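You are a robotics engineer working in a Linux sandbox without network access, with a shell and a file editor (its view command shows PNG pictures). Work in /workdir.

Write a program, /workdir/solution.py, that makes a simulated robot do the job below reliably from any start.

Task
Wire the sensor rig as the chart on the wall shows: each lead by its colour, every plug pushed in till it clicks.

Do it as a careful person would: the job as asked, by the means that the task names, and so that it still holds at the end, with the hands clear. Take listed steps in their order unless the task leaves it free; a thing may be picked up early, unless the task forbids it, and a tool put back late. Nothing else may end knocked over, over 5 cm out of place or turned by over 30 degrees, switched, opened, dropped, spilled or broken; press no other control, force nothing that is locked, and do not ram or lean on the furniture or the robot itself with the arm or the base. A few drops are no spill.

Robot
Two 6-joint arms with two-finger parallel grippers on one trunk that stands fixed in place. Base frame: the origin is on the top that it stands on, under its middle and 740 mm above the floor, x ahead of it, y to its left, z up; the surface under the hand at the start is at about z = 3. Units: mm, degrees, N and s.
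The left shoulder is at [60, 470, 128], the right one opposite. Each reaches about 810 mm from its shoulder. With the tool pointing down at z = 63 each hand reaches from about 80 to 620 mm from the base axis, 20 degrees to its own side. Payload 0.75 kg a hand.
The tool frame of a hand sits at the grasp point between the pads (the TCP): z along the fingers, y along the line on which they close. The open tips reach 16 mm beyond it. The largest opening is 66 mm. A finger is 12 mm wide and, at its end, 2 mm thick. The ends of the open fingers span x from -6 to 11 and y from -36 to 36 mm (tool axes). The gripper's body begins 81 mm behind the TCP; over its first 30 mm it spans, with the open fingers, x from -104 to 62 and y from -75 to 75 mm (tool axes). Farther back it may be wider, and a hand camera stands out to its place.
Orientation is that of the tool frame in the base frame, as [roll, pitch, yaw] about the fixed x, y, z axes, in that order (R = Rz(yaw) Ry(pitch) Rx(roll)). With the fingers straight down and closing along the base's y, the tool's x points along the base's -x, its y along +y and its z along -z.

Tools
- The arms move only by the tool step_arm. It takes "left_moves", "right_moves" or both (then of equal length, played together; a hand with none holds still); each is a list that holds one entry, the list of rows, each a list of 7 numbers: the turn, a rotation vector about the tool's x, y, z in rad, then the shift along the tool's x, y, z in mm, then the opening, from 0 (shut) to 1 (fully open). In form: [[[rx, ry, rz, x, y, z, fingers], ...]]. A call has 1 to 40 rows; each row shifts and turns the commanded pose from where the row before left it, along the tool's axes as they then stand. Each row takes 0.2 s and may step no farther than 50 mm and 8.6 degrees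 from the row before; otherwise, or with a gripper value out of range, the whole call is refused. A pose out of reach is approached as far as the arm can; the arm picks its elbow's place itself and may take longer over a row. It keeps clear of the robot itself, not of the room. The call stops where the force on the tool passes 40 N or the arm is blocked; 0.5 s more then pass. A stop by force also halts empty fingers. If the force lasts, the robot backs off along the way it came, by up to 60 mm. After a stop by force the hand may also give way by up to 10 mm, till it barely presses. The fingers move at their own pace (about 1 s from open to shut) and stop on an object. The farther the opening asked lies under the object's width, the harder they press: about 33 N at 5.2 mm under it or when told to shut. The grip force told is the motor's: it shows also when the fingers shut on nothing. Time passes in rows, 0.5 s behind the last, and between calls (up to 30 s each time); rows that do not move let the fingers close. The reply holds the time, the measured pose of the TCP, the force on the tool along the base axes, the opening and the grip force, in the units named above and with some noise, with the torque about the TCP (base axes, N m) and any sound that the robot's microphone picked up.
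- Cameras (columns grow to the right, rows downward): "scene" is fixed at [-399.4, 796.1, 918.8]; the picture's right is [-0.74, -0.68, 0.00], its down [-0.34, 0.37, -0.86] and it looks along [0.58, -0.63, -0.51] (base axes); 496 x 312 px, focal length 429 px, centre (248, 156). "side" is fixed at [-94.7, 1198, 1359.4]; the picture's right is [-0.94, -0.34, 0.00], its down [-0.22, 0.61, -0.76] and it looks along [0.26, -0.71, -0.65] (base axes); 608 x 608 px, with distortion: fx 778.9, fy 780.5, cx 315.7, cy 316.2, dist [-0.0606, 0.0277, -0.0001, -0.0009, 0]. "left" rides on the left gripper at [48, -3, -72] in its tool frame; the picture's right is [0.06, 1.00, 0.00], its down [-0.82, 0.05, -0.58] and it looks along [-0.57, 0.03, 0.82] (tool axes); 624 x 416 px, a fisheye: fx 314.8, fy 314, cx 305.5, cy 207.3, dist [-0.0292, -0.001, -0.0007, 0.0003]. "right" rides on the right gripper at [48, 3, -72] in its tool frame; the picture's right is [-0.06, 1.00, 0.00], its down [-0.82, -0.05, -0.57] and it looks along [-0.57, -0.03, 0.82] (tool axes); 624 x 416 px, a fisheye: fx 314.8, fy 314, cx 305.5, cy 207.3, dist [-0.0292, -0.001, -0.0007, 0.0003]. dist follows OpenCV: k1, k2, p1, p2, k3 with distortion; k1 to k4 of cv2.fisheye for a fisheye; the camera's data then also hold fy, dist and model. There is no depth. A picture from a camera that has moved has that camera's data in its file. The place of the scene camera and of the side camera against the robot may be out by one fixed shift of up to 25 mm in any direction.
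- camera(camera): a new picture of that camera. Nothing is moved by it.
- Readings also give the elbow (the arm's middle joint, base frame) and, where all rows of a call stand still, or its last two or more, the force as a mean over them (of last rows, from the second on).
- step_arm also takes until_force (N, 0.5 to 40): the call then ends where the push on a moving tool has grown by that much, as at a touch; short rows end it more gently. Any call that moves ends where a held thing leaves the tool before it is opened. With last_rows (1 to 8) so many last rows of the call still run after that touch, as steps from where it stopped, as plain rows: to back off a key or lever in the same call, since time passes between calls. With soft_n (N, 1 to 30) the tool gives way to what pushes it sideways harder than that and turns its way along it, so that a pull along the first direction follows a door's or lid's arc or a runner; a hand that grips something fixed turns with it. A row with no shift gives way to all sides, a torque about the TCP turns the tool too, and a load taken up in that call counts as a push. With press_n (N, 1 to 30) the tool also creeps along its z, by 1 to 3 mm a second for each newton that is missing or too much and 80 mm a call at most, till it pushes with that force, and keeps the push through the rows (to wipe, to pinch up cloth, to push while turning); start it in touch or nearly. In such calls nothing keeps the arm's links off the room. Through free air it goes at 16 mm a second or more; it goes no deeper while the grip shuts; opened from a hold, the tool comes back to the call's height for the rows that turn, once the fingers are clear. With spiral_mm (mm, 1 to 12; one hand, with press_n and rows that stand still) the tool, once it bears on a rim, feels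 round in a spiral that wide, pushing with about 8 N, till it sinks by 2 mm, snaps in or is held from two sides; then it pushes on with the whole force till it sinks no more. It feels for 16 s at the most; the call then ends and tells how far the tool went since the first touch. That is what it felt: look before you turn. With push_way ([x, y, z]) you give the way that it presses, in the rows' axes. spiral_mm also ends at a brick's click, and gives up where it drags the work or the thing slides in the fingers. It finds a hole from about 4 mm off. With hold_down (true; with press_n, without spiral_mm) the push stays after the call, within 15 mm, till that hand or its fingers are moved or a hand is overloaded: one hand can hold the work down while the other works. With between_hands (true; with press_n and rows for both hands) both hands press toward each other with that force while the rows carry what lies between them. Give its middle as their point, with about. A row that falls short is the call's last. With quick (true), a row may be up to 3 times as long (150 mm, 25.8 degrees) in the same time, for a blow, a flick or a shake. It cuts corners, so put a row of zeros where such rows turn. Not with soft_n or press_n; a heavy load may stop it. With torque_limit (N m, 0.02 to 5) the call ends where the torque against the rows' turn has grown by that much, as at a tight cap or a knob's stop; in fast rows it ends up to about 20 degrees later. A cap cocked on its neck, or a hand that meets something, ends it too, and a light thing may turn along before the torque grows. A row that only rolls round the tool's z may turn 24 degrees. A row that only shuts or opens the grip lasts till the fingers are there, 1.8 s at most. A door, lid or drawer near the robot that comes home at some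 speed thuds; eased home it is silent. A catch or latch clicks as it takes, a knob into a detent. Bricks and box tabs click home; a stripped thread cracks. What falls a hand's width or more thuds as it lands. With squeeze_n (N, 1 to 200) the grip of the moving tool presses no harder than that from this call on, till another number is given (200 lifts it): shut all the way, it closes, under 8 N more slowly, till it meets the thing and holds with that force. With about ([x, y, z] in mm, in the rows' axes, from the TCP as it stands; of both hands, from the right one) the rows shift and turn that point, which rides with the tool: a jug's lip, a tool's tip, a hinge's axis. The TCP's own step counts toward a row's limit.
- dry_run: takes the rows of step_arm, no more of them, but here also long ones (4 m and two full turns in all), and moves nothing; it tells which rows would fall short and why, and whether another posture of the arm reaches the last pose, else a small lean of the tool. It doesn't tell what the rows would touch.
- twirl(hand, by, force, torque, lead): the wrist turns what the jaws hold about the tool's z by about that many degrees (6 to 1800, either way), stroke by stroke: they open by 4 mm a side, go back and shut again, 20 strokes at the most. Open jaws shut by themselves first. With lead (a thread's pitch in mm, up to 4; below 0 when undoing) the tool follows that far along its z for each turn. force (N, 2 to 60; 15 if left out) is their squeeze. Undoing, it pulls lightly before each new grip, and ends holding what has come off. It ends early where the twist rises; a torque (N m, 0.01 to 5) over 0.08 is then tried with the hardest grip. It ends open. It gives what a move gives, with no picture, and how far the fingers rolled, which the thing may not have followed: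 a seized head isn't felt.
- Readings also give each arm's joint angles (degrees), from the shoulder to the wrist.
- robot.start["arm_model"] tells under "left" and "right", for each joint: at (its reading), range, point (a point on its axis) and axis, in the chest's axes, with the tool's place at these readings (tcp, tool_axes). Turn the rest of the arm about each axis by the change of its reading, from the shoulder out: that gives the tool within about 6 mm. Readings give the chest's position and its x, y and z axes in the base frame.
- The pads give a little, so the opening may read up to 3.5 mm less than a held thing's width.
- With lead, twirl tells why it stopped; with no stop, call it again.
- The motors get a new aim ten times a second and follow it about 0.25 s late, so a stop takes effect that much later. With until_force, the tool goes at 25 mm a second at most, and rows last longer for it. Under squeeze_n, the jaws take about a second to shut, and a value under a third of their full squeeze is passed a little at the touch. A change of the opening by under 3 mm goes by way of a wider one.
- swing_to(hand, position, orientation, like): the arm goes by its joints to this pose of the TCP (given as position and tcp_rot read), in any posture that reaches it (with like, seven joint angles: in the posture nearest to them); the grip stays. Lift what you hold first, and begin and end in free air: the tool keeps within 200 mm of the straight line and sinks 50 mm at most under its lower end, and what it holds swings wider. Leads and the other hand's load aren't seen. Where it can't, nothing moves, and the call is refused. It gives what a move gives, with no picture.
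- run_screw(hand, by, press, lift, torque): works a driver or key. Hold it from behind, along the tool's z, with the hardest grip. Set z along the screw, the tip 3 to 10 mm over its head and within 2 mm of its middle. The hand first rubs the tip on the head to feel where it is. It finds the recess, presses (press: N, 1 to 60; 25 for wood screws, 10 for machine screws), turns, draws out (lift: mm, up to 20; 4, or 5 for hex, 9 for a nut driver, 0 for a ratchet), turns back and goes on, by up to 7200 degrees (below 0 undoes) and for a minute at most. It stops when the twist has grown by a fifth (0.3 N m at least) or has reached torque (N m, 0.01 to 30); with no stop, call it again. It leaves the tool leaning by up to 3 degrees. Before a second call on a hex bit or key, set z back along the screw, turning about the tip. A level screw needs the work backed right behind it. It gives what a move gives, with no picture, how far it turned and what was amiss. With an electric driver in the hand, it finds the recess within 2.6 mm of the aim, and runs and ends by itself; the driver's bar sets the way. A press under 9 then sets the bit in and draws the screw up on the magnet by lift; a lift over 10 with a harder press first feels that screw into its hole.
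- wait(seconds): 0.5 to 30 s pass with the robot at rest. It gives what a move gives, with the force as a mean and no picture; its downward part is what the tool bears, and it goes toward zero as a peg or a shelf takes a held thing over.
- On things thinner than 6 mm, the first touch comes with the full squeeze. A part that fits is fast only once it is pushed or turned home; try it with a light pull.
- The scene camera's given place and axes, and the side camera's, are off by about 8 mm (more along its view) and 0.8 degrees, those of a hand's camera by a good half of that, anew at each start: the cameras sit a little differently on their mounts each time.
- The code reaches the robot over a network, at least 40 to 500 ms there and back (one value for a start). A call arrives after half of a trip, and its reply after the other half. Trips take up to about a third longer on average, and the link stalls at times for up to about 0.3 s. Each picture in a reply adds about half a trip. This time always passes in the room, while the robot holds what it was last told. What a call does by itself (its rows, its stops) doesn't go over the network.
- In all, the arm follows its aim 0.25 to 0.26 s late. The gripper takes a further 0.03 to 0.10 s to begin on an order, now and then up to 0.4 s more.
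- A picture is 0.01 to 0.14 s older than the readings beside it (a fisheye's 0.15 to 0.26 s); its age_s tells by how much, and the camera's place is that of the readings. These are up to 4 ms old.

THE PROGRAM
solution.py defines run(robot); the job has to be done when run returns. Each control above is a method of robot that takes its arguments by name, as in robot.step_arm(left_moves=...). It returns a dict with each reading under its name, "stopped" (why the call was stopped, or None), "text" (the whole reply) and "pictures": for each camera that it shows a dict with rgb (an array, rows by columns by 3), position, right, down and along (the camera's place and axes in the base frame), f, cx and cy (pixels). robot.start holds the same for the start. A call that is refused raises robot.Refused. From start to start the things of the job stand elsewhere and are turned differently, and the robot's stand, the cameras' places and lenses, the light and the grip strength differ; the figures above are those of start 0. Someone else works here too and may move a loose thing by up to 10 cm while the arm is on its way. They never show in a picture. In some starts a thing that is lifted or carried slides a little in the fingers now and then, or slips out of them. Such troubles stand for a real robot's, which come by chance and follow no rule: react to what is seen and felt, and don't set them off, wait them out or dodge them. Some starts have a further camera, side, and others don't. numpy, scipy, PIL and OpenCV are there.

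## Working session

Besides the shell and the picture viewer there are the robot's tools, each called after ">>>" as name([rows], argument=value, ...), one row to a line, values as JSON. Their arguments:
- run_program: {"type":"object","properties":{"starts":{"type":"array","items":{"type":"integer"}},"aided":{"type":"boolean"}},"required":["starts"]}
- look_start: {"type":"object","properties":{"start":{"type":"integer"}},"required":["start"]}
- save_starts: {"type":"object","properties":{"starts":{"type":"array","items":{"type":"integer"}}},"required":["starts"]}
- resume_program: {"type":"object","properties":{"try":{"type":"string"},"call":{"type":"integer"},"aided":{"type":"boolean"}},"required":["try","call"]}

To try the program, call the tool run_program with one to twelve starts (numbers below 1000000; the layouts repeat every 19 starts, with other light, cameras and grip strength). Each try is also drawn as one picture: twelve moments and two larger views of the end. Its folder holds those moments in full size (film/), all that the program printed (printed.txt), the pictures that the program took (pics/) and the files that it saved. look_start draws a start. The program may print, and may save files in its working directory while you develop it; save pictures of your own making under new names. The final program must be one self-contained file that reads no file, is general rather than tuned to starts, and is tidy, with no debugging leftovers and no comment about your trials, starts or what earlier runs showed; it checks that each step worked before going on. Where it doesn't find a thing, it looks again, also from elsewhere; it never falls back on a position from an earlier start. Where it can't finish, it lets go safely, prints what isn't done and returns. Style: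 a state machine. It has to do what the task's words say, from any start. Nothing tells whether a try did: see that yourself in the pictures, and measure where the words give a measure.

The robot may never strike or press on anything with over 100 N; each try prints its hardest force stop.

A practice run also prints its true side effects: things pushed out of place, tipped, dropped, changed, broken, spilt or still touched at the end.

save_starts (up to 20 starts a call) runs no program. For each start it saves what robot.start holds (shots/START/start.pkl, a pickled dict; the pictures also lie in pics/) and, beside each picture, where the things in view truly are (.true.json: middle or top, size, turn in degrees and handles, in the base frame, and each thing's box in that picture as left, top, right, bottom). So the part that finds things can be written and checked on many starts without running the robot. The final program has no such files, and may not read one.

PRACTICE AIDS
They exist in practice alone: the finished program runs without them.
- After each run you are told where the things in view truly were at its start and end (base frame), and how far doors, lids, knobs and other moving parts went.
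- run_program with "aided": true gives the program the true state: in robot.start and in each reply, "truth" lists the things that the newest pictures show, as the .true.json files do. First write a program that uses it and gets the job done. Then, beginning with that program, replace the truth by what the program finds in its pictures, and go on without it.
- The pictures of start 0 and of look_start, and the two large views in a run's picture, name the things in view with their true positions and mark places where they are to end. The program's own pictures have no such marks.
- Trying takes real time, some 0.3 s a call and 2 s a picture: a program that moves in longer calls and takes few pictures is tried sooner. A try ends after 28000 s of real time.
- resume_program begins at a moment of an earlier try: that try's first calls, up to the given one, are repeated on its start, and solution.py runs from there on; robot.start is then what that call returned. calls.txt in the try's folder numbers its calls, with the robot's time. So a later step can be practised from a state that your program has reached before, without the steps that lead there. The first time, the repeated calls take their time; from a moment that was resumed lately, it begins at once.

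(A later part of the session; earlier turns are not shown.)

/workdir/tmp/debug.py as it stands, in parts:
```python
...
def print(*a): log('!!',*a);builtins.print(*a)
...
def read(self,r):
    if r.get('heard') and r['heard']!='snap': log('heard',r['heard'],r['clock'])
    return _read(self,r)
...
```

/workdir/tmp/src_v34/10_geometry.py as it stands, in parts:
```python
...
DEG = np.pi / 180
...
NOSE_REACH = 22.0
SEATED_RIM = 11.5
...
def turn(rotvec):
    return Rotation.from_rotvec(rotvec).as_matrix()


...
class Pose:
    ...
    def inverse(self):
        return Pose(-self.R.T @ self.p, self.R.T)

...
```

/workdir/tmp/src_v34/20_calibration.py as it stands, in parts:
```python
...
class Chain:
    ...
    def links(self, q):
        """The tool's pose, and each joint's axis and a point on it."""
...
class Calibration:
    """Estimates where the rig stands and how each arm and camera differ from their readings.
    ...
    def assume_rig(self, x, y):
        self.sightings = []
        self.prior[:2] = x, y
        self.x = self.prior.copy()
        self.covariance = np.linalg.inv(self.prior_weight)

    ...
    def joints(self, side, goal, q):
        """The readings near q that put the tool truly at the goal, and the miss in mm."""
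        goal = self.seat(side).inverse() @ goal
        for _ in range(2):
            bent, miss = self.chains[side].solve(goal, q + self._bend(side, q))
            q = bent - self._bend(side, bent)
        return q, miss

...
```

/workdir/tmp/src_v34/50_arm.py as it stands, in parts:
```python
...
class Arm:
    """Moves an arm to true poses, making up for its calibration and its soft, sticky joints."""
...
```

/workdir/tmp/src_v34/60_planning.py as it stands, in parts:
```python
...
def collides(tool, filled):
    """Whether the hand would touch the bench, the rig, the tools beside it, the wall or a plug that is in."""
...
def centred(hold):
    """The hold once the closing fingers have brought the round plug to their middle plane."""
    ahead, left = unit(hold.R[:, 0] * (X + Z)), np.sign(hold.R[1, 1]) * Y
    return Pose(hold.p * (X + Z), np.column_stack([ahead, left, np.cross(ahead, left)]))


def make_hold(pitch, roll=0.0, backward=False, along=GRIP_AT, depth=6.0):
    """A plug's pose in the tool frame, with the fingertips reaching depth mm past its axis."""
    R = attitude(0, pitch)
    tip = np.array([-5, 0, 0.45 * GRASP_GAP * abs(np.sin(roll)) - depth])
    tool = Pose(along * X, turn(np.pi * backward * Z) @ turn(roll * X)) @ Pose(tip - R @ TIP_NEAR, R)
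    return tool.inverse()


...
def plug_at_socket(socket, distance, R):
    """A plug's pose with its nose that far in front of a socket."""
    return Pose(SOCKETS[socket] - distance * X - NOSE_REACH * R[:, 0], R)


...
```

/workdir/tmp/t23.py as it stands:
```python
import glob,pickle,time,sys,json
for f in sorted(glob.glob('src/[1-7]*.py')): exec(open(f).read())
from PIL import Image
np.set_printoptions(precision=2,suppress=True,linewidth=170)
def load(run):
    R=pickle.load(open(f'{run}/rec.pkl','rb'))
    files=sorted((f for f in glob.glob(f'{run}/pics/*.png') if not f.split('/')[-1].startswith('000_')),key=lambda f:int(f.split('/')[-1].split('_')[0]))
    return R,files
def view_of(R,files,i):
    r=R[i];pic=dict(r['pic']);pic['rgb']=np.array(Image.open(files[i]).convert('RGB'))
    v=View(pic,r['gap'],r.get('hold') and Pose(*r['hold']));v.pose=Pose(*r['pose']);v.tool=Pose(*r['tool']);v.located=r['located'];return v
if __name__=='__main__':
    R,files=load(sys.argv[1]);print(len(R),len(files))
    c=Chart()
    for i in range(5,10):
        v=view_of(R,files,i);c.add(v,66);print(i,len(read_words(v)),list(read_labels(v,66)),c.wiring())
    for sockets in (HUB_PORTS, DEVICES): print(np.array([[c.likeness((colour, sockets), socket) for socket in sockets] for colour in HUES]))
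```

```bash
cd /workdir && cat src/3*.py src/4*.py
```

```text
# ---------------------------------------------------------------- seeing the rig

def socket_candidates(view):
    """Pixels that look like a dark hole in a lighter ring on the rig's face, with their scores."""
    half_width, half_height = 480, 110
    corner = np.array([0, half_width, SOCKETS[0, 2] + half_height])
    face = view.sample(view.grey, grid(corner, -Y, -Z, 2 * half_width, 2 * half_height))
    response = np.zeros_like(face)
    for scale in (0.72, 0.85, 1.0, 1.17, 1.37):
        size = int(11 * scale) + 1
        v, u = np.mgrid[-size:size + 1, -size:size + 1] / scale
        radius, angle = np.hypot(u, v), np.arctan2(v, u)
        ring = (radius > RING_INNER) & (radius < RING_OUTER - 0.5)
        masks = [radius < HOLE_RADIUS - 1.2] + [ring & (np.cos(angle - k * np.pi / 4) > 0.9) for k in range(8)]
        hole, *sectors = [cv2.filter2D(face, -1, (m / m.sum()).astype(np.float32)) for m in masks]
        dimmest = np.min(sectors, axis=0)
        response = np.maximum(response, (dimmest - hole) / (dimmest + hole + 20))
    response = cv2.GaussianBlur(response, (0, 0), 0.8)
    v, u = np.nonzero((response == ndimage.maximum_filter(response, 13)) & (response > 0.12))
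    best = np.argsort(-response[v, u])[:24]
    v, u = v[best], u[best]
    return view.project(corner - np.outer(u, Y) - np.outer(v, Z)), response[v, u]


def match_sockets(view, covariance):
    """Pairs the row of sockets with the candidates: their count and the camera pose they give."""
    found, scores = socket_candidates(view)
    if len(found) < 2:
        return 0, view.pose
    root, noise = np.linalg.cholesky(covariance), 2.0
    expected, J = view.pose_jacobian(SOCKETS, view.pose)
    J = J @ root / noise
    offsets = (found[None] - expected[:, None]) / noise

    def distances(x, spread):
        miss = offsets - (J @ x)[:, None]
        weight = np.linalg.inv(J @ spread @ J.transpose(0, 2, 1) + np.eye(2))
        return np.einsum("ika,iab,ikb->ik", miss, weight, miss)

    best_score, best = -np.inf, []
    for a, b in itertools.combinations(np.argwhere(distances(np.zeros(6), np.eye(6)) < 12), 2):
        if not 0 < b[0] - a[0] < 3 or a[1] == b[1]:
            continue
        pairs = np.array([a, b])
        while True:
            rows, misses = J[pairs[:, 0]].reshape(-1, 6), offsets[pairs[:, 0], pairs[:, 1]].ravel()
            spread = np.linalg.inv(rows.T @ rows + np.eye(6))
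            x = spread @ rows.T @ misses
            cost = x @ x + np.sum((misses - rows @ x) ** 2)
            if cost > 60:
                break
            distance = distances(x, spread)
            more = np.array([(i, row.argmin()) for i, row in enumerate(distance) if row.min() < 9])
            if len(more) <= len(pairs):
                break
            pairs = more
        score = np.sum(5 + 6 * scores[pairs[:, 1]]) - 0.5 * cost
        if score > best_score:
            best_score, best = score, pairs
    if len(best) == 0:
        return 0, view.pose
    x = np.zeros(6)
    for _ in range(5):
        pixels, J = view.pose_jacobian(SOCKETS[best[:, 0]], view.pose.nudged(root @ x))
        rows, misses = J.reshape(-1, 6) @ root, (found[best[:, 1]] - pixels).ravel()
        x = x + np.linalg.solve(rows.T @ rows + np.eye(6), rows.T @ misses - x)
    return len(best), view.pose.nudged(root @ x)


def face_outlines():
    """The edges on the rig's face: points, tangents, outward directions, outline numbers, kinds.

    Kinds: 0 a label's edge, 1 a hole, 2 a ring's inner edge, 3 a ring's outer edge.
    """
    outlines = []
    for y, half in [(SOCKETS[i, 1], 30.0) for i in DEVICES] + [(0.0, 92.0)]:
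        along = np.arange(-half + 2, half - 1, 2.0)[:, None]
        up = np.arange(LABEL_BOTTOM + 2.5, LABEL_TOP - 2, 2.0)[:, None]
        for z, out in ((LABEL_BOTTOM, -Z), (LABEL_TOP, Z)):
            outlines.append(((y + along) * Y + z * Z, Y, out, 0))
        for sign in (-1, 1):
            outlines.append(((y + sign * half) * Y + up * Z, Z, sign * Y, 0))
    angles = np.arange(24)[:, None] * np.pi / 12
    radial = np.cos(angles) * Y + np.sin(angles) * Z
    for socket in SOCKETS:
        for kind, radius in ((1, HOLE_RADIUS), (2, RING_INNER), (3, RING_OUTER)):
            outlines.append((socket + radius * radial, np.cross(X, radial), radial, kind))
    columns = [(p, np.broadcast_to(t, p.shape), np.broadcast_to(o, p.shape), np.full(len(p), n), np.full(len(p), kind))
               for n, (p, t, o, kind) in enumerate(outlines)]
    return [np.concatenate(column) for column in zip(*columns)]


FACE_OUTLINES = face_outlines()


def hidden_by_hand(view, points):
    """Which points lie behind the fingers or the plug that they hold, or at their edges."""
    to_tool = view.tool.inverse()
    eye, points = to_tool.apply(view.pose.p), to_tool.apply(points)
    sight = points - eye
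    hidden = np.zeros(len(points), bool)
    for x in (TIP_FAR[0] - 4, TIP_NEAR[0] + 2):
        share = (x - eye[0]) / np.minimum(sight[:, 0], -1e-6)
        hit = eye + share[:, None] * sight
        height = TIP_NEAR[2] + 1.5 - hit[:, 2]
        aside = np.abs(hit[:, 1]) - 0.5 * view.gap
        beside_blade = (aside > 2.5 + 0.45 * height) & (hit[:, 2] > FINGER_NEAR[2] + 3)
        hidden |= (share < 1) & (height > 0) & (aside > -1) & ~beside_blade
    if view.hold is not None:
        for along in np.arange(-BODY_LENGTH, NOSE_REACH, 4):
            radius = PLUG_RADIUS if along < SEATED_RIM else HOLE_RADIUS
            hidden |= np.linalg.norm(np.cross(view.hold.apply(along * X) - eye, unit(sight)), axis=1) < radius + 0.5
    return hidden


def face_shift(view, points, outward, outline, kind):
    """The shift along the face that lays its outlines best on the picture."""
    steps = np.arange(-4.8, 4.9, 0.6)
    shifts = np.array([y * Y + z * Z for y in steps for z in steps])
    inner, outer = [view.sample(view.grey, (points + 0.8 * s * outward)[None] + shifts[:, None]) for s in (-1, 1)]
    contrast = np.clip((outer - inner) / (outer + inner + 20), -0.3, 0.3)
    score = -0.1 * np.linalg.norm(shifts, axis=1)
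    for number in np.unique(outline):
        total = contrast[:, outline == number].sum(1)
        score += {0: -total, 1: 2 * total}.get(kind[outline == number][0], 0.7 * np.abs(total))
    return shifts[score.argmax()]


def fit_face(view, covariance, filled):
    """Refines the camera's pose on the face's edges; gives the pose they ask for and its weight.

    The edges' apparent positions are biased by blur, so one bias for each kind is fitted as well.
    """
    expected = view.pose
    points = FACE_OUTLINES[0]
    keep = view.inside(view.project(points)) & ~hidden_by_hand(view, points)
    for socket in filled:
        keep &= (FACE_OUTLINES[4] == 0) | (np.linalg.norm(points - SOCKETS[socket], axis=1) > 12)
    if keep.sum() < 20:
        return None
    points, tangents, outward, outline, kind = [column[keep] for column in FACE_OUTLINES]
    shift = face_shift(view, points, outward, outline, kind)
    view.pose = expected.shifted(-shift)
    prior = np.linalg.inv(covariance + np.outer(np.r_[shift, 0, 0, 0], np.r_[shift, 0, 0, 0]))
    ring_sign = np.where(kind == 2, 1, -1)
    biases = np.eye(4)[kind]
    bias_prior = np.diag(np.r_[np.zeros(6), np.array([0.25, 0.6, 0.6, 0.6]) ** -2.0])
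    bias = np.zeros(4)
    for reach in (1.8, 1.3, 1.0, 0.8):
        bright, dark = [find_edges(view, view.grey, points, tangents, outward, reach, s * ring_sign) for s in (1, -1)]
        votes = np.bincount(outline, bright.slope - dark.slope)[outline]
        rising = np.where(kind == 0, -1, np.where(kind == 1, 1, ring_sign * np.where(votes >= 0, 1, -1)))
        edges = find_edges(view, view.grey, points, tangents, outward, reach, rising)
        usable = edges.slope > 3
        if usable.sum() < 20:
            view.pose = expected
            return None
        for _ in range(2):
            pixels, J = view.pose_jacobian(points, view.pose)
            J = np.hstack([np.einsum("na,nab->nb", edges.normals, J), biases])
            misses = edges.misses(pixels) + biases @ bias
            weighted = J.T * robust_weights(misses, usable) * np.minimum(edges.slope / 12, 1) ** 2 / 5
            H, b = weighted @ J + bias_prior, weighted @ misses + bias_prior @ np.r_[np.zeros(6), bias]
            H[:6, :6] += prior
            b[:6] += prior @ expected.step_to(view.pose)
            step = -np.linalg.solve(H, b)
            view.pose, bias = view.pose.nudged(step[:6]), bias + step[6:]
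    good = usable & (np.abs(misses) < 0.8)
    if good.sum() < max(20, 0.5 * len(good)):
        view.pose = expected
        return None
    weight = H[:6, :6] - prior - H[:6, 6:] @ np.linalg.solve(H[6:, 6:], H[6:, :6])
    pull = np.linalg.solve(weight + 0.01 * prior, prior @ expected.step_to(view.pose))
    return view.pose.nudged(pull), weight


# ---------------------------------------------------------------- reading the chart

WALL_X = 150.0


def lettering(ink):
    """Crops an image to its ink and scales it to a common size and contrast; None if it is blank."""
    paper, full = np.percentile(ink, [30, 98])
    if full - paper < 15:
        return None
    rows, columns = np.nonzero(ink > 0.5 * (paper + full))
    crop = ink[rows.min():rows.max() + 1, columns.min():columns.max() + 1]
    patch = cv2.GaussianBlur(cv2.resize(crop, (48, 16), interpolation=cv2.INTER_AREA), (0, 0), 0.8).ravel()
    return unit(patch - patch.mean() + 1e-6)


def read_labels(view):
    """The lettering over each socket whose label the view shows whole."""
    labels = {}
    for socket, centre in enumerate(SOCKETS):
        half = 12 if socket in HUB_PORTS else 29
        corner = np.array([0, centre[1] + half, LABEL_TOP - 2])
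        points = grid(corner, -0.25 * Y, -0.25 * Z, 8 * half, int(4 * (LABEL_TOP - LABEL_BOTTOM - 4)))
        probes = points[::9, ::9].reshape(-1, 3)
        if view.inside(view.project(probes)).all() and not hidden_by_hand(view, probes).any():
            letters = lettering(-view.sample(view.grey, points))
            if letters is not None:
                labels[socket] = letters
    return labels


def chart_line(wall, colour):
    """The row and the end columns of a lead's line on the chart."""
    strength = chroma(wall, colour)
    regions, _ = ndimage.label(strength > np.maximum(18, 0.3 * wall.mean(2)))
    lines = [((rows.start + rows.stop) // 2, columns.start, columns.stop)
             for rows, columns in ndimage.find_objects(regions)
             if columns.stop - columns.start > max(100, 5 * (rows.stop - rows.start))]
    return lines[0] if len(lines) == 1 else None


def chart_box(grey, boxes, row, column):
    """The inside of the dark box at a pixel, if that is a whole box."""
    if not 0 <= column < boxes.shape[1] or not boxes[row, column]:
        return None
    box = boxes == boxes[row, column]
    rows, columns = ndimage.find_objects(box.astype(int))[0]
    inside = grey[rows.start + 6:rows.stop - 6, columns.start + 6:columns.stop - 6]
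    return inside if box[rows, columns].mean() > 0.85 and 1.5 < inside.shape[1] / max(len(inside), 1) < 5 else None


def last_word(ink):
    """The part of a line of text behind its widest space."""
    inked = np.flatnonzero((ink > np.percentile(ink, [30, 98]).mean()).any(0))
    space = np.diff(inked).argmax()
    return ink[:, (inked[space] + inked[space + 1]) // 2:]


def read_words(view):
    """The lettering that a view shows at the lines' ends, by colour and by the kind of socket named."""
    wall = view.sample(view.rgb, grid(np.array([WALL_X, 330, 560]), -0.6 * Y, -0.6 * Z, 1100, 720))
    grey = wall.mean(2)
    words = {}
    for colour in HUES:
        line = chart_line(wall, colour)
        if line is None:
            continue
        row, left, right = line
        paper = np.median(grey[row + 12:row + 24, left:right])
        dark = (grey < 0.55 * paper) & (np.ptp(wall, axis=2) < 0.15 * paper)
        boxes, _ = ndimage.label(ndimage.binary_fill_holes(dark))
        for sockets, column in ((HUB_PORTS, left - 20), (DEVICES, right + 20)):
            box = chart_box(grey, boxes, row, column)
            if box is not None and lettering(box) is not None:
                words[colour, sockets] = lettering(last_word(box) if sockets == HUB_PORTS else box)
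    return {end: letters for end, letters in words.items() if letters is not None}


class Chart:
    """Collects the chart's words and the rig's labels from several views, and pairs them."""

    def __init__(self):
        self.words, self.labels = defaultdict(list), defaultdict(list)

    def add(self, view):
        for end, letters in read_words(view).items():
            self.words[end].append(letters)
        for socket, letters in read_labels(view).items():
            self.labels[socket].append(letters)

    def likeness(self, end, socket):
        return max((word @ label for word in self.words[end] for label in self.labels[socket]), default=0)

    def wiring(self):
        """The colour that the chart gives each socket; empty while that is in doubt."""
        wiring, rows = {}, np.arange(len(HUES))
        for sockets in (HUB_PORTS, DEVICES):
            table = np.array([[self.likeness((colour, sockets), socket) for socket in sockets] for colour in HUES])
            second, best = sorted(itertools.permutations(rows), key=lambda order: table[rows, order].sum())[-2:]
            if table[rows, best].min() < 0.55 or table[rows, best].sum() < table[rows, second].sum() + 0.2:
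                return {}
            wiring.update(zip((sockets[i] for i in best), HUES))
        return wiring


# ---------------------------------------------------------------- seeing the plugs

LYING_SPREAD = (15, 15, 1.5, 0.05, 0.5)


@dataclass
class Plug:
    """A plug's pose has x along the plug towards its nose.

    fit: the share of its outline seen. blur: how far that strays, in pixels. merit: see plug_merit.
    clutter: how much lies right beside it. views: those that it was measured in.
    """
    colour: str
    pose: Pose
    fit: float = 0.0
    blur: float = 0.0
    merit: float = 0.0
    clutter: float = 0.0
    views: tuple = ()

    @property
    def sure(self):
        """Strands of a lead that run side by side can pass for a plug, but not for this much of its outline."""
        return self.fit > 0.7 and self.merit > 0.6

    def point(self, along):
        return self.pose.p + along * self.pose.R[:, 0]

    def distance(self, other):
        return np.linalg.norm(self.point(GRIP_AT) - other.point(GRIP_AT))


def body_rims():
    angles = np.arange(48) * np.pi / 24
    rims = ((0, PLUG_RADIUS), (-BODY_LENGTH, PLUG_RADIUS), (-PLUG_TAIL, REAR_RADIUS))
    return np.vstack([np.column_stack([np.full(48, x), r * np.cos(angles), r * np.sin(angles)]) for x, r in rims])


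BODY_RIMS = body_rims()


def plug_outline(pose, eye, count=72):
    """Points, tangents and outward directions of the coloured body's outline, in the plug's frame."""
    sight = BODY_RIMS - pose.inverse().apply(eye)
    ahead = unit(sight.mean(0))
    right = unit(np.cross(ahead, X + 1e-3 * Z))
    plane = np.array([right, np.cross(ahead, right)])
    flat = sight @ plane.T / (sight @ ahead)[:, None]
    corners = cv2.convexHull((1000 * flat).astype(np.float32), returnPoints=False).ravel()
    following = np.roll(corners, -1)
    sides = flat[following] - flat[corners]
    lengths = np.linalg.norm(sides, axis=1)
    ends = np.r_[0, np.cumsum(lengths)]
    at = (np.arange(count) + 0.5) / count * ends[-1]
    k = np.searchsorted(ends, at) - 1
    share = ((at - ends[k]) / lengths[k])[:, None]
    along = unit(sides[k])
    out = np.column_stack([along[:, 1], -along[:, 0]])
    out *= np.sign(((flat[corners[k]] - flat.mean(0)) * out).sum(1))[:, None]
    return BODY_RIMS[corners[k]] * (1 - share) + BODY_RIMS[following[k]] * share, along @ plane, out @ plane


def outline_contrast(view, colour, pose):
    """How well a plug at this pose matches the picture, from about 0 to 1."""
    points, _, outward = plug_outline(pose, view.pose.p, 36)
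    inner, outer = view.sample(view.mended[colour], pose.apply(np.stack([points - 2 * outward, points + 2 * outward])))
    level = max(np.percentile(inner, 60), 15)
    return float(np.mean(np.minimum(inner / level, 1) - np.minimum(outer / level, 1)))


def plug_edges(view, colour, pose, reach):
    """The outline's points and the edges found near them; which of those are good, and which may be hidden."""
    points, tangents, outward = plug_outline(pose, view.pose.p)
    placed = pose.apply(points)
    edges = find_edges(view, view.mended[colour], placed, tangents @ pose.R.T, outward @ pose.R.T, reach, -1)
    pixels = np.stack([edges.pixels, view.project(placed)]).astype(np.float32)
    hidden = cv2.remap(view.covered[colour], pixels[..., 0], pixels[..., 1], cv2.INTER_NEAREST).any(0)
    good = (edges.slope > 1.5) & (edges.before > 8) & (edges.after < 0.65 * edges.before) & ~hidden
    return points, edges, good, hidden


def fit_plug(views, colour, expected, spread, pivot=-15.0):
    """Fits a plug's outline. spread: how far it may be off along its x, y, z and in pitch and yaw
    about a pivot on its axis. Shading draws the outline in, so that amount is fitted as well,
    and so is a small shift of each view after the first.
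    """
    middle = Pose(pivot * X, np.eye(3))

    def pose_at(x, n=0):
        pose = expected @ middle @ Pose(x[:3], turn(np.r_[0, x[3:5]])) @ middle.inverse()
        return pose.shifted(x[3 + 3 * n:6 + 3 * n]) if n else pose

    def misses_at(x, n):
        points, edges = found[n][:2]
        return edges.misses(views[n].project(pose_at(x, n).apply(points))) - 0.47 - x[5]

    prior = np.diag(np.r_[spread, 0.15, np.ones(3 * len(views) - 3)] ** -2.0)
    x, steps = np.zeros(len(prior)), 1e-3 * np.eye(len(prior))
    for reach in (4, 3, 2, 1.3, 1, 0.8):
        found = [plug_edges(view, colour, pose_at(x, n), reach) for n, view in enumerate(views)]
        if min(usable.sum() for _, _, usable, _ in found) < 18:
            return Plug(colour, pose_at(x))
        for _ in range(2):
            normal, pull, fits, blurs = prior, prior @ x, [], []
            for n, (_, _, usable, hidden) in enumerate(found):
                misses = misses_at(x, n)
                J = np.column_stack([(misses_at(x + step, n) - misses) / step.sum() for step in steps])
                weighted = J.T * robust_weights(misses, usable, 0.35) / 4
                normal, pull = normal + weighted @ J, pull + weighted @ misses
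                fits.append(np.sum(usable & (np.abs(misses) < 1)) / np.sum(1 - 0.7 * hidden))
                blurs.append(np.sqrt(np.mean(np.minimum(misses[usable] ** 2, 1))))
            x = x - np.linalg.solve(normal, pull)
    return Plug(colour, pose_at(x), min(fits), max(blurs), views=tuple(views))


def find_plugs(view, colours, filled=()):
    """The loose plugs of these colours that a view shows lying in front of the rig."""
    places = view.ground
    distance, aside = np.linalg.norm(places - view.pose.p, axis=2), np.abs(places[..., 1])
    searched = (distance < 650) & (aside < 420) & (places[..., 0] < np.where(aside > RIG_EDGE, 60, -3))
    radius = PLUG_RADIUS * view.focal[0] / distance
    plugs = []
    for colour in colours:
        coloured = is_coloured(view.mended[colour], view.grey).astype(np.uint8)
        thickness = cv2.distanceTransform(coloured, cv2.DIST_L2, 5) / radius
        labels, count = ndimage.label(searched & (thickness > 0.68))
        for label in range(1, count + 1):
            core = labels == label
            middle = places[core].mean(0)
            if thickness[core].max() > 1.7 or np.linalg.norm(places[core] - middle, axis=1).max() > 35:
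                continue
            sight = unit(middle - view.pose.p)
            if any(np.linalg.norm(np.cross(SOCKETS[s] - 28 * X - view.pose.p, sight)) < 12 for s in filled):
                continue
            plugs += [plug for plug in fit_lying(view, colour, middle) if plug.fit > 0.45 and plug.merit > 0.1]
    return distinct(plugs)


def fit_lying(view, colour, middle):
    """Rated fits of a plug that lies about a place, pointing either way."""
    headings = turn(np.outer(np.arange(0, 360, 15) * DEG, Z))
    guesses = [Pose(middle + ahead * R[:, 0], R) for ahead in (10, 14) for R in headings]
    best = max(guesses, key=lambda guess: outline_contrast(view, colour, guess))
    fits = [fit_plug([view], colour, best, LYING_SPREAD)]
    for length in (26, 32):
        fits.append(fit_plug([view], colour, fits[0].pose @ Pose(-length * X, turn(np.pi * Z)), LYING_SPREAD))
    for fit in fits:
        fit.merit = plug_merit(view, fit)
    return fits


def distinct(plugs):
    """The best sighting of each plug, best first."""
    kept = []
    for plug in sorted(plugs, key=lambda plug: -plug.merit):
        if all(plug.distance(other) > 22 for other in kept if other.colour == plug.colour):
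            kept.append(plug)
    return kept


def plug_merit(view, plug):
    """Rates a fit: a close outline, with the lead behind the body and bare metal ahead of it."""
    probes = np.array([[plug.point(s) for s in stations]
                       for stations in ((6, 8, 10), (-8, -14, -20), -PLUG_TAIL - np.arange(3, 8, 2))])
    ahead, body, lead = view.sample(view.mended[plug.colour], probes).mean(1)
    return plug.fit - plug.blur + 0.4 * np.clip((lead - ahead) / (body + 1), -1, 1)


def follow_plug(view, plug, filled):
    """A plug seen before, measured anew with a further view; None if it no longer lies thereabouts.

    Views from two sides also tell its height and slope: its lead may hold it up.
    """
    views = (view, *plug.views)
    ends, eye = np.array([plug.point(0), plug.point(-30)]), views[-1].pose.p
    guesses = [plug.pose]
    for heights in itertools.product(LYING_Z + np.arange(0, 31, 3), repeat=2):
        front, rear = eye + (ends - eye) * ((heights - eye[2]) / (ends[:, 2] - eye[2]))[:, None]
        axes = axes_along(unit(front - rear))
        if abs(np.linalg.norm(front - rear) - 30) < 6:
            guesses.append(Pose(0.5 * (front + rear) + 15 * axes[:, 0], axes))
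    best = max(guesses, key=lambda guess: sum(outline_contrast(seen, plug.colour, guess) for seen in views))
    found = fit_plug(views, plug.colour, best, (6, 6, 4, 0.15, 0.2))
    if found.fit < 0.55 or found.blur > 0.55:
        found = next((other for other in find_plugs(view, [plug.colour], filled)
                      if other.merit > 0.6 and plug.distance(other) < 25), None)
    if found:
        found.pose = Pose(found.pose.p, axes_along(found.pose.R[:, 0]))
    return found


def find_held(view, colour, hold):
    """The plug in the fingers, which may have slid or tipped from the hold; None if it does not show."""
    middle = Pose(GRIP_AT * X, np.eye(3))
    guesses = [view.tool @ hold @ middle @ Pose(np.array([along, 0, up]), turn(tip * DEG * Y)) @ middle.inverse()
               for along in range(-12, 13, 4) for up in (-6, -3, 0, 3, 6) for tip in range(-30, 31, 15)]
    best = max(guesses, key=lambda guess: outline_contrast(view, colour, guess))
    fits = [fit_plug([view], colour, guess, (5, 1.5, 5, 0.2, 0.06)) for guess in (view.tool @ hold, best)]
    plug = fits[1] if fits[1].fit > fits[0].fit + 0.08 else fits[0]
    return plug if plug.fit > 0.38 else None


def find_in_socket(view, colour, socket):
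    """The plug that sticks in a socket, however deep; None if none shows."""
    guesses = [Pose(SOCKETS[socket] - (SEATED_RIM + proud) * X, np.eye(3)) for proud in (0, 3, 6, 9)]
    best = max(guesses, key=lambda guess: outline_contrast(view, colour, guess))
    plug = fit_plug([view], colour, best, (4, 0.5, 0.3, 0.05, 0.05), pivot=SEATED_RIM + 3)
    return plug if plug.fit > 0.55 else None


def leads_at(views, points, colours=HUES, unseen=False):
    """Which of a 2-d array of points all the views show in the same lead's colour.

    unseen is what a view says of points outside its picture.
    """
    shown = [[is_coloured(view.sample(view.chroma[colour], points, 255 * unseen), view.sample(view.grey, points))
              for view in views] for colour in colours]
    return np.all(shown, axis=1).any(0)


def is_overhung(views, plug):
    """Whether two views show another lead passing over a plug or over the start of its own lead."""
    ground = plug.pose.apply(np.array([(x, y, 0) for x in range(-50, 21, 3) for y in range(-9, 10, 3)]))
    points = ground + np.arange(4, 49, 4)[:, None, None] * Z
    return leads_at(views, points, other_colours(plug.colour)).any(0).mean() > 0.2


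def is_draped(view, colour, pose):
    """Whether another lead lies on a plug."""
    points = np.array([[(x, y, 0) for x in range(-22, -1, 2)] for y in (-5, -2.5, 0, 2.5, 5)])
    return leads_at([view], pose.apply(points), other_colours(colour)).mean() > 0.12


def find_crossings(views, colours):
    """Pairs of a lower and an upper lead: the upper one cuts the lower one's picture in two.

    Of two leads hooked into each other, the upper one is that which is on top nearer to the rig.
    """
    nearest = defaultdict(lambda: -np.inf)
    for view, lower in itertools.product(views, colours):
        on_mat = (np.abs(view.ground[..., 0] + 250) < 235) & (np.abs(view.ground[..., 1]) < RIG_EDGE)
        labels, _ = ndimage.label(view.coloured[lower])
        pieces = np.flatnonzero(np.bincount(labels.ravel())[1:] > 40) + 1
        between = sum(widened(labels == piece, view.lead_width + 8) for piece in pieces) > 1
        for upper in set(colours) - {lower}:
            places = view.ground[between & on_mat & ndimage.binary_opening(view.coloured[upper])]
            if len(places) > 5:
                nearest[lower, upper] = max(nearest[lower, upper], places[:, 0].max())
    return {pair for pair in list(nearest) if nearest[pair] > nearest[pair[::-1]]}


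def trace_lead(views, plug):
    """Poses on the first 100 mm of a plug's lead where the views show it, level and with x towards the plug.

    That stretch is taken to be two arcs, each with its own bend sideways and upward.
    """
    bends = np.array(list(itertools.product(np.arange(-9, 9.1, 0.5), range(-10, 11), range(-2, 3), range(-2, 3))))
    turned = np.cumsum(np.repeat(bends.reshape(-1, 2, 2) * DEG, 10, axis=2), axis=2)
    yaw, slope = heading(-plug.pose.R[:, 0]) + turned[:, 0], -np.arcsin(plug.pose.R[2, 0]) + turned[:, 1]
    steps = 5 * np.stack([np.cos(slope) * np.cos(yaw), np.cos(slope) * np.sin(yaw), np.sin(slope)], -1)
    courses = plug.point(-PLUG_TAIL) + np.cumsum(steps, axis=1)
    courses[..., 2] = np.maximum(courses[..., 2], MAT_Z + LEAD_RADIUS)
    strengths = [view.sample(cv2.GaussianBlur(view.mended[plug.colour], (0, 0), 2), courses) for view in views]
    best = np.sqrt(np.min(strengths, axis=0)).sum(1).argmax()
    shown = leads_at(views, courses[best, None], [plug.colour])[0]
    return [Pose(point, turn((angle + np.pi) * Z)) for point, angle in zip(courses[best, shown], yaw[best, shown])]
```

```bash
cd /workdir && ls shots | tr '\n' ' '; echo; grep -n "find_rig\|prepare_left" runs/034_start57017/log.txt; grep -n "line_up\|push\|trace" runs/034_start57017/log.txt | tail -22 | cut -c1-400; python3 - <<'E'
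import pickle,glob
s=pickle.load(open(sorted(glob.glob('shots/*/start.pkl'))[0],'rb'))
print(s['arm_model']['right']); print(s['arm_model']['left'])
E
```

```text
0 1 10 11 12 13 14 15 16 17 18 2 23 25 26 27 29 3 30 4 5 6 7 8 9 
1:20s pic5 find_rig [True, True, True, True, True][ 541.9 -202.1   -0.7]
3:40s pic10 prepare_left_arm [True, True, True, True, True, True, True, True, True, True][ 536.9 -192.5   -1.4]
68:620s pic86 line_up entry [-1.6 -0.4  0.1] bias [ 0.1 -0.4 -0.1] hold [-12.2  -0.4  21.4] pitch 32 roll 0 F 23
69:#trace -29,-0.4,-2.2 -25,0.5,-1.8 -19,-0.4,-0.0 -15,-0.1,0.4 -11,-0.4,0.1 -8,-0.5,-0.8 -5,-0.1,-0.6 -3,1.1,0.7 -1,1.9,1.3 -1,1.8,0.9 -2,-0.4,0.1 -1,-1.4,-0.7 0,-0.3,-0.4
70:#trace lean 3:1.3,-0.3,-0.4|-9,-4,-1 6:2.3,-0.0,-0.4|-9,-2,-0 8:4.2,0.0,-0.1|-8,-1,-1 10:4.7,0.2,0.1|-13,-2,-1 13:5.4,0.1,1.0|-15,-3,-2 16:5.8,0.3,1.3|-16,-3,-2 18:7.7,0.6,3.5|-18,-3,-2 20:10.0,0.9,3.4|-19,-2,-1 grip 33.1
71:636s pic86 push entry [10.4 -0.6  3.6] bias [ 0.1 -0.4 -0.1] hold [-12.2  -0.4  21.4] pitch 32 roll 0 F 20
76:688s pic94 line_up entry [-3.   0.6 -0.8] bias [ 0.  -0.5 -0.1] hold [-12.1   0.   21.9] pitch 31 roll 0 F 20
77:#trace -29,-0.1,-1.5 -25,-0.5,-2.9 -21,0.1,-0.5 -14,0.7,0.8 -11,0.4,0.6 -8,1.0,-0.1 -5,-0.6,-0.4 -3,0.6,-0.8 -0,-0.6,-0.0 1,0.2,0.2
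78:#trace lean 3:4.3,0.3,0.2|-6,-2,2 6:5.2,0.6,0.3|-4,2,1 8:5.3,0.8,0.3|-12,-5,-1 10:5.5,1.1,0.4|-14,-5,-2 13:5.8,1.2,0.4|-11,1,-1 16:6.6,1.4,0.5|-13,1,-0 18:7.1,1.5,0.4|-20,-5,-4 20:10.3,1.3,1.0|-15,3,-4 grip 33.2
79:703s pic94 push entry [10.6 -0.7  1.5] bias [ 0.  -0.5 -0.1] hold [-12.1   0.   21.9] pitch 32 roll 0 F 20
83:739s pic101 line_up 
94:831s pic116 line_up 
105:923s pic131 line_up 
115:987s pic142 line_up 
126:1079s pic157 line_up 
138:1179s pic172 line_up 
150:1275s pic187 line_up 
160:1359s pic199 line_up entry [-2.9  0.1 -0.2] bias [-0.  -0.  -0.8] hold [-13.9  -0.2  26.9] pitch 30 roll 21 F 20
161:!! push: stopped in row 4 (right hand): the arm was blocked; the commanded pose is now the measured one
162:!! push: no click with the nose 10 mm in
163:#trace -28,-0.6,-1.0 -26,-0.4,-4.2 -19,-0.2,-0.2 -16,0.5,-0.1 -11,0.1,-0.8 -7,-0.4,-0.0 -5,0.2,0.4 -3,0.1,-0.2 -0,0.2,-0.2 2,0.9,-0.0
164:#trace lean 3:4.0,0.5,-0.1|0,5,1 6:4.3,0.6,0.0|-7,-4,0 8:6.3,0.6,0.3|-4,4,1 10:6.7,0.6,0.6|-8,3,-1 13:7.2,0.1,1.1|-13,-3,-2 16:7.9,0.1,1.4|-14,1,0 18:8.7,-0.5,2.9|-23,-8,-1 20:9.2,-0.1,3.0|-19,1,2 grip 33.4
165:1375s pic199 push entry [10.3 -2.   3. ] bias [-0.  -0.  -0.8] hold [-13.9  -0.2  26.9] pitch 31 roll 21 F 23
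206:#trace rss 319 cpu 111
{'at': [15.16, -13.59, 0.0, 102.92, -0.07, 91.78, 14.98], 'range': [[-175.0, 175.0], [-104.0, 70.0], [0.0, 0.0], [2.0, 178.0], [-175.0, 175.0], [-105.0, 126.0], [-175.0, 175.0]], 'point': [[60.0, -470.0, -48.0], [60.0, -470.0, 0.0], [60.0, -470.0, 0.0], [47.8, -473.3, 305.6], [240.9, -421.0, 308.0], [337.4, -394.8, 309.1], [335.4, -395.5, 204.4]], 'axis': [[0.0, 0.0, 1.0], [-0.2616, 0.9652, 0.0], [0.0, 0.0, 0.0], [-0.2616, 0.9652, 0.0], [0.9651, 0.2616, 0.0117], [-0.2616, 0.9652, -0.0012], [-0.0184, -0.0062, -0.9998]], 'slides': [False, False, False, False, False, False, False], 'tcp': [333.8, -396.1, 109.4], 'tool_axes': [[-0.9998, -0.0024, 0.0176], [-0.0025, 1.0, -0.0062], [-0.0176, -0.0062, -0.9998]]}
{'at': [0.28, -3.84, 0.0, 94.04, -0.09, 90.92, 0.24], 'range': [[-175.0, 175.0], [-104.0, 70.0], [0.0, 0.0], [2.0, 178.0], [-175.0, 175.0], [-105.0, 126.0], [-175.0, 175.0]], 'point': [[60.0, 470.0, -48.0], [60.0, 470.0, 0.0], [60.0, 470.0, 0.0], [99.3, 469.8, 303.4], [299.3, 468.8, 302.7], [399.3, 468.3, 302.3], [397.3, 468.5, 197.6]], 'axis': [[0.0, 0.0, -1.0], [0.005, 1.0, 0.0], [0.0, 0.0, 0.0], [0.005, 1.0, 0.0], [-1.0, 0.005, 0.0034], [0.005, 1.0, 0.0016], [0.0195, -0.0017, 0.9998]], 'slides': [False, False, False, False, False, False, False], 'tcp': [395.5, 468.7, 102.6], 'tool_axes': [[-0.9998, -0.0001, 0.0187], [0.0, 1.0, 0.0017], [-0.0187, 0.0017, -0.9998]]}
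```

```bash
cd /workdir && for d in runs/0{29,30,31,32,33,34}_*; do [ -f $d/log.txt ] && echo "$d $(grep -m1 prepare_left $d/log.txt | sed 's/.*\]\[/[/') $(grep -- '-> 0 ' $d/log.txt | sed 's/.*-> 0 //' | tr '\n' ';' | cut -c1-80)  blocked:$(grep -c blocked $d/log.txt)"; done
```

```text
runs/029_start106 [ 479.6 -192.3   -1.4] right p32 r0 b0 c1.6;  blocked:0
runs/029_start108 [ 484.5 -201.4   -1.1] right p32 r0 b0 c1.0;  blocked:0
runs/029_start25 [ 476.  -200.3   -1.5] right p32 r0 b0 c0.9;  blocked:0
runs/029_start380011 [ 478.9 -191.8   -1.3] right p32 r0 b0 c1.0;  blocked:1
runs/029_start950017 [ 536.8 -193.4   -1.7] right p37 r0 b0 c2.3;  blocked:1
runs/030_start106 [ 479.2 -192.2   -1.3] right p32 r0 b0 c1.8;right p32 r0 b0 c1.0;  blocked:0
runs/030_start380011 [ 478.9 -191.7   -1.2] right p32 r0 b0 c1.4;  blocked:0
runs/030_start49 [ 479.4 -192.5   -1.7] right p32 r0 b0 c1.7;right p32 r0 b0 c1.0;  blocked:0
runs/030_start5701 [ 482.9 -200.1   -2.2] right p32 r0 b0 c1.0;  blocked:0
runs/030_start950 [ 524.5 -199.    -2. ] right p32 r0 b0 c1.7;  blocked:0
runs/031_start106 [ 479.1 -192.2   -1.5] right p32 r0 b0 c1.0;  blocked:0
runs/031_start380011 [ 478.8 -191.8   -1.5] right p32 r0 b0 c1.0;  blocked:0
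runs/031_start49 [ 479.3 -192.8   -1.7] right p32 r0 b0 c1.0;  blocked:0
runs/031_start68 [ 479.5 -192.4   -1.9] right p32 r0 b0 c1.0;  blocked:0
runs/032_start1902 [ 475.6 -198.1   -2. ] right p32 r0 b0 c1.0;  blocked:0
runs/032_start1903 [ 476.2 -197.8   -1.5] right p32 r0 b0 c0.9;  blocked:0
runs/032_start1906 [ 475.8 -200.2   -1.9] right p32 r0 b0 c0.9;  blocked:0
runs/032_start1907 [ 475.7 -195.8   -0.8] right p32 r0 b0 c1.0;  blocked:0
runs/032_start1916 [ 475.2 -202.2   -1.4] right p32 r0 b0 c0.8;  blocked:0
runs/033_start3804 [ 477.  -200.5   -0.6] right p32 r0 b0 c1.0;  blocked:0
runs/033_start3805 [ 472.2 -201.    -1.6] right p32 r0 b0 c0.7;  blocked:0
runs/033_start3808 [ 479.7 -203.5   -1.6] right p32 r0 b0 c0.9;  blocked:0
runs/033_start3809 [ 481.8 -201.6   -1.6] right p32 r0 b0 c1.0;  blocked:0
runs/033_start3810 [ 477.7 -198.7   -1.7] right p32 r0 b0 c0.9;  blocked:0
runs/034_start57012 [ 478.1 -204.3   -2. ] right p32 r0 b0 c0.9;  blocked:0
runs/034_start57013 [ 485.  -201.7   -1.7] right p32 r0 b0 c1.0;  blocked:0
runs/034_start57014 [ 481.7 -198.7   -1.8] right p32 r0 b0 c1.0;right p32 r0 b0 c1.0;  blocked:0
runs/034_start57015 [ 477.2 -199.5   -1.4] right p32 r0 b0 c1.0;  blocked:0
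runs/034_start57017 [ 536.9 -192.5   -1.4] right p32 r0 b0 c2.0;right p32 r0 b0 c2.0;right p32 r0 b0 c2.0;right p32 r0 b0 c  blocked:1
```

```bash
cd /workdir && cat > tmp/t44.py <<'E'
exec(open('tmp/t23.py').read().split("if __name__")[0])
s=pickle.load(open('shots/17/start.pkl','rb'))
class R: start=s
cal=Calibration(s)
arms=[Arm(R,side,cal) for side in ('right','left')]
def info(arm,tool):
    q,miss=cal.joints(arm.side,tool,arm.chain.home);p=arm.chain.links(q)[2]
    return np.linalg.norm(p[4]-p[1]),q[4]/DEG,miss
for rig in ((478,-200),(528,-200),(537,-192)):
  cal.assume_rig(*rig)
  for socket in (0,1,7):
    print('rig',rig,'socket',socket)
    for arm in arms:
      if socket==7 and arm.side=='left': continue
      for pitch in (22,32,37,42):
        hold=centred(make_hold(pitch*DEG));o=[]
        for roll in (-21,-14,-7,0,7,14,21,28):
            tool=plug_at_socket(socket,SEATED_RIM-NOSE_REACH,turn(roll*DEG*X))@hold.inverse()
            r,q4,m=info(arm,tool)
            o.append(f"{r:.0f}/{q4:3.0f}{'X' if collides(tool,{1,2,3,4,5,6}-{socket}) else ' '}")
        print('  ',arm.side,pitch,*o, hold.p)
E
python3 tmp/t44.py
```

```text
rig (478, -200) socket 0
   right 22 604/108  604/104  604/ 99  604/ 95  591/ 72X 570/ 59X 550/ 47X 531/ 37X [-12.16   0.    18.05]
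   right 32 604/102  604/ 98  606/ 89  591/ 73  572/ 61  553/ 51  534/ 40X 515/ 30X [-11.59   0.    21.48]
   right 37 604/ 99  604/ 95  600/ 81  582/ 68  563/ 58  545/ 48  527/ 39  509/ 30  [-11.08   0.    23.14]
   right 42 604/ 96  606/ 90  591/ 75  573/ 65  556/ 56  539/ 47  522/ 39  505/ 31  [-10.43   0.    24.75]
   left 22 489/ 37  508/ 46  527/ 55  546/ 65  565/ 75X 583/ 85X 601/ 97X 604/112X [-12.16   0.    18.05]
   left 32 469/ 30  487/ 39  506/ 48  524/ 57  542/ 66  559/ 74  576/ 83X 592/ 93X [-11.59   0.    21.48]
   left 37 461/ 28  478/ 37  496/ 46  513/ 54  531/ 62  548/ 71  564/ 79  580/ 87  [-11.08   0.    23.14]
   left 42 454/ 29  471/ 37  487/ 45  504/ 52  520/ 60  537/ 67  552/ 75  567/ 82  [-10.43   0.    24.75]
rig (478, -200) socket 1
   right 22 592/ 93X 575/ 83X 557/ 73X 538/ 63  519/ 54  500/ 45  482/ 36  464/ 27  [-12.16   0.    18.05]
   right 32 567/ 81X 551/ 73  533/ 64  515/ 55  497/ 47  479/ 38  461/ 28  444/ 19  [-11.59   0.    21.48]
   right 37 555/ 77  539/ 69  522/ 61  505/ 53  487/ 44  470/ 36  453/ 27  436/ 19  [-11.08   0.    23.14]
   right 42 543/ 73  528/ 66  512/ 59  495/ 51  479/ 43  462/ 36  446/ 28  430/ 21  [-10.43   0.    24.75]
   left 22 559/ 49X 579/ 61X 599/ 76X 604/ 93  602/ 88  602/ 93  602/ 98  602/103  [-12.16   0.    18.05]
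   left 32 542/ 42X 561/ 53  581/ 64  600/ 77  604/ 94  602/ 88  602/ 93  602/ 97  [-11.59   0.    21.48]
   left 37 536/ 40  554/ 50  572/ 60  591/ 71  606/ 88  602/ 86  602/ 91  602/ 95  [-11.08   0.    23.14]
   left 42 531/ 40  548/ 49  565/ 58  583/ 67  600/ 78  604/ 93  602/ 88  602/ 92  [-10.43   0.    24.75]
rig (478, -200) socket 7
   right 22 347/ 43X 343/ 38X 340/ 35X 338/ 32  336/ 32  335/ 34  334/ 37  335/ 42  [-12.16   0.    18.05]
   right 32 310/ 34X 306/ 27  303/ 22  300/ 18  298/ 18  297/ 21  297/ 26  297/ 33  [-11.59   0.    21.48]
   right 37 291/ 30  288/ 23  284/ 16  282/ 11  280/ 10  279/ 15  278/ 22  279/ 29  [-11.08   0.    23.14]
   right 42 273/ 28  270/ 21  267/ 13  264/  5  262/  4  261/ 12  261/ 20  261/ 28  [-10.43   0.    24.75]
rig (528, -200) socket 0
   right 22 595/ 88  594/ 79  604/ 97  604/ 92  604/ 87X 599/ 69X 580/ 54X 562/ 43X [-12.16   0.    18.05]
   right 32 604/ 99  604/ 95  604/ 91  605/ 85  598/ 68  579/ 55  561/ 44X 544/ 34X [-11.59   0.    21.48]
   right 37 604/ 96  604/ 92  604/ 88  606/ 79  588/ 62  571/ 51  554/ 41  537/ 31  [-11.08   0.    23.14]
   right 42 604/ 93  604/ 89  605/ 79  597/ 69  580/ 58  563/ 48  547/ 39  531/ 30  [-10.43   0.    24.75]
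   left 22 523/ 41  540/ 51  558/ 60  576/ 70  594/ 82X 604/103X 604/105X 602/ 99X [-12.16   0.    18.05]
   left 32 501/ 32  518/ 41  535/ 50  552/ 59  569/ 69  586/ 78  602/ 90X 602/ 93X [-11.59   0.    21.48]
   left 37 491/ 29  508/ 38  524/ 47  541/ 55  557/ 64  574/ 72  589/ 81  604/ 92  [-11.08   0.    23.14]
   left 42 483/ 28  499/ 36  515/ 44  530/ 52  546/ 60  561/ 68  576/ 76  590/ 83  [-10.43   0.    24.75]
rig (528, -200) socket 1
   right 22 604/105X 604/ 93X 586/ 79X 569/ 68  551/ 58  533/ 49  516/ 40  499/ 32  [-12.16   0.    18.05]
   right 32 594/ 85X 578/ 76  561/ 67  544/ 58  527/ 49  510/ 40  493/ 30  477/ 21  [-11.59   0.    21.48]
   right 37 581/ 79  565/ 70  549/ 62  533/ 54  516/ 45  500/ 36  484/ 28  468/ 19  [-11.08   0.    23.14]
   right 42 568/ 74  553/ 66  538/ 59  522/ 51  506/ 43  491/ 35  475/ 27  461/ 19  [-10.43   0.    24.75]
   left 22 588/ 57X 606/ 75X 605/ 86X 602/ 81  602/ 86  602/ 91  602/ 95  602/100  [-12.16   0.    18.05]
   left 32 570/ 46X 588/ 58  606/ 77  604/ 86  602/ 81  602/ 85  602/ 90  602/ 94  [-11.59   0.    21.48]
   left 37 562/ 43  579/ 53  597/ 66  604/ 75  602/ 78  602/ 83  602/ 87  602/ 91  [-11.08   0.    23.14]
   left 42 556/ 41  572/ 50  589/ 61  606/ 76  605/ 83  602/ 80  602/ 85  602/ 89  [-10.43   0.    24.75]
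rig (528, -200) socket 7
   right 22 393/ 45X 389/ 41X 387/ 37X 385/ 35  383/ 35  382/ 37  382/ 40  382/ 44  [-12.16   0.    18.05]
   right 32 355/ 34X 352/ 28  349/ 23  347/ 20  346/ 20  345/ 23  344/ 27  344/ 33  [-11.59   0.    21.48]
   right 37 337/ 30  334/ 23  331/ 17  329/ 13  327/ 12  326/ 16  326/ 22  326/ 29  [-11.08   0.    23.14]
   right 42 320/ 27  316/ 20  314/ 12  312/  6  310/  5  309/ 12  309/ 19  309/ 26  [-10.43   0.    24.75]
rig (537, -192) socket 0
   right 22 596/ 90  595/ 84  604/ 96  604/ 92  604/ 87X 604/ 83X 592/ 59X 574/ 46X [-12.16   0.    18.05]
   right 32 604/ 99  604/ 95  604/ 90  604/ 86  604/ 72  591/ 59  573/ 47X 556/ 36X [-11.59   0.    21.48]
   right 37 604/ 96  604/ 92  604/ 87  604/ 83  600/ 67  582/ 54  565/ 43  549/ 33  [-11.08   0.    23.14]
   right 42 604/ 92  604/ 89  604/ 85  606/ 75  591/ 61  575/ 51  559/ 41  543/ 32  [-10.43   0.    24.75]
   left 22 524/ 42  541/ 50  558/ 60  576/ 70  594/ 81X 604/102X 604/105X 602/ 99X [-12.16   0.    18.05]
   left 32 501/ 31  517/ 40  534/ 49  551/ 59  568/ 68  585/ 77  601/ 88X 604/103X [-11.59   0.    21.48]
   left 37 491/ 28  507/ 37  523/ 46  540/ 54  556/ 63  572/ 71  587/ 80  602/ 90  [-11.08   0.    23.14]
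   left 42 483/ 27  498/ 35  513/ 43  529/ 51  545/ 59  560/ 67  574/ 74  588/ 82  [-10.43   0.    24.75]
rig (537, -192) socket 1
   right 22 604/105X 598/ 88X 598/ 84X 580/ 71  562/ 61  545/ 51  527/ 42  511/ 34  [-12.16   0.    18.05]
   right 32 605/ 92X 589/ 79  573/ 69  556/ 60  539/ 50  522/ 41  505/ 32  489/ 23  [-11.59   0.    21.48]
   right 37 592/ 82  577/ 73  561/ 64  544/ 55  528/ 47  511/ 38  495/ 29  480/ 20  [-11.08   0.    23.14]
   right 42 579/ 76  564/ 68  549/ 60  534/ 52  518/ 44  502/ 36  487/ 28  473/ 20  [-10.43   0.    24.75]
   left 22 588/ 57X 606/ 77X 606/ 84X 602/ 80  602/ 85  602/ 90  602/ 95  602/100  [-12.16   0.    18.05]
   left 32 569/ 45X 586/ 57  605/ 73  604/ 86  602/ 80  602/ 85  602/ 89  602/ 94  [-11.59   0.    21.48]
   left 37 561/ 42  578/ 52  595/ 64  605/ 76  600/ 77  602/ 82  602/ 87  602/ 91  [-11.08   0.    23.14]
   left 42 554/ 40  570/ 49  587/ 59  603/ 72  606/ 81  602/ 80  602/ 84  602/ 88  [-10.43   0.    24.75]
rig (537, -192) socket 7
   right 22 403/ 46X 399/ 42X 396/ 38X 394/ 36  392/ 36  390/ 37  389/ 39  389/ 43  [-12.16   0.    18.05]
   right 32 366/ 35X 362/ 29  359/ 24  357/ 21  354/ 20  353/ 22  352/ 27  352/ 32  [-11.59   0.    21.48]
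   right 37 348/ 30  344/ 24  341/ 18  338/ 13  336/ 12  335/ 16  334/ 21  334/ 28  [-11.08   0.    23.14]
   right 42 330/ 28  327/ 21  324/ 13  321/  7  319/  5  318/ 11  317/ 18  317/ 25  [-10.43   0.    24.75]
```

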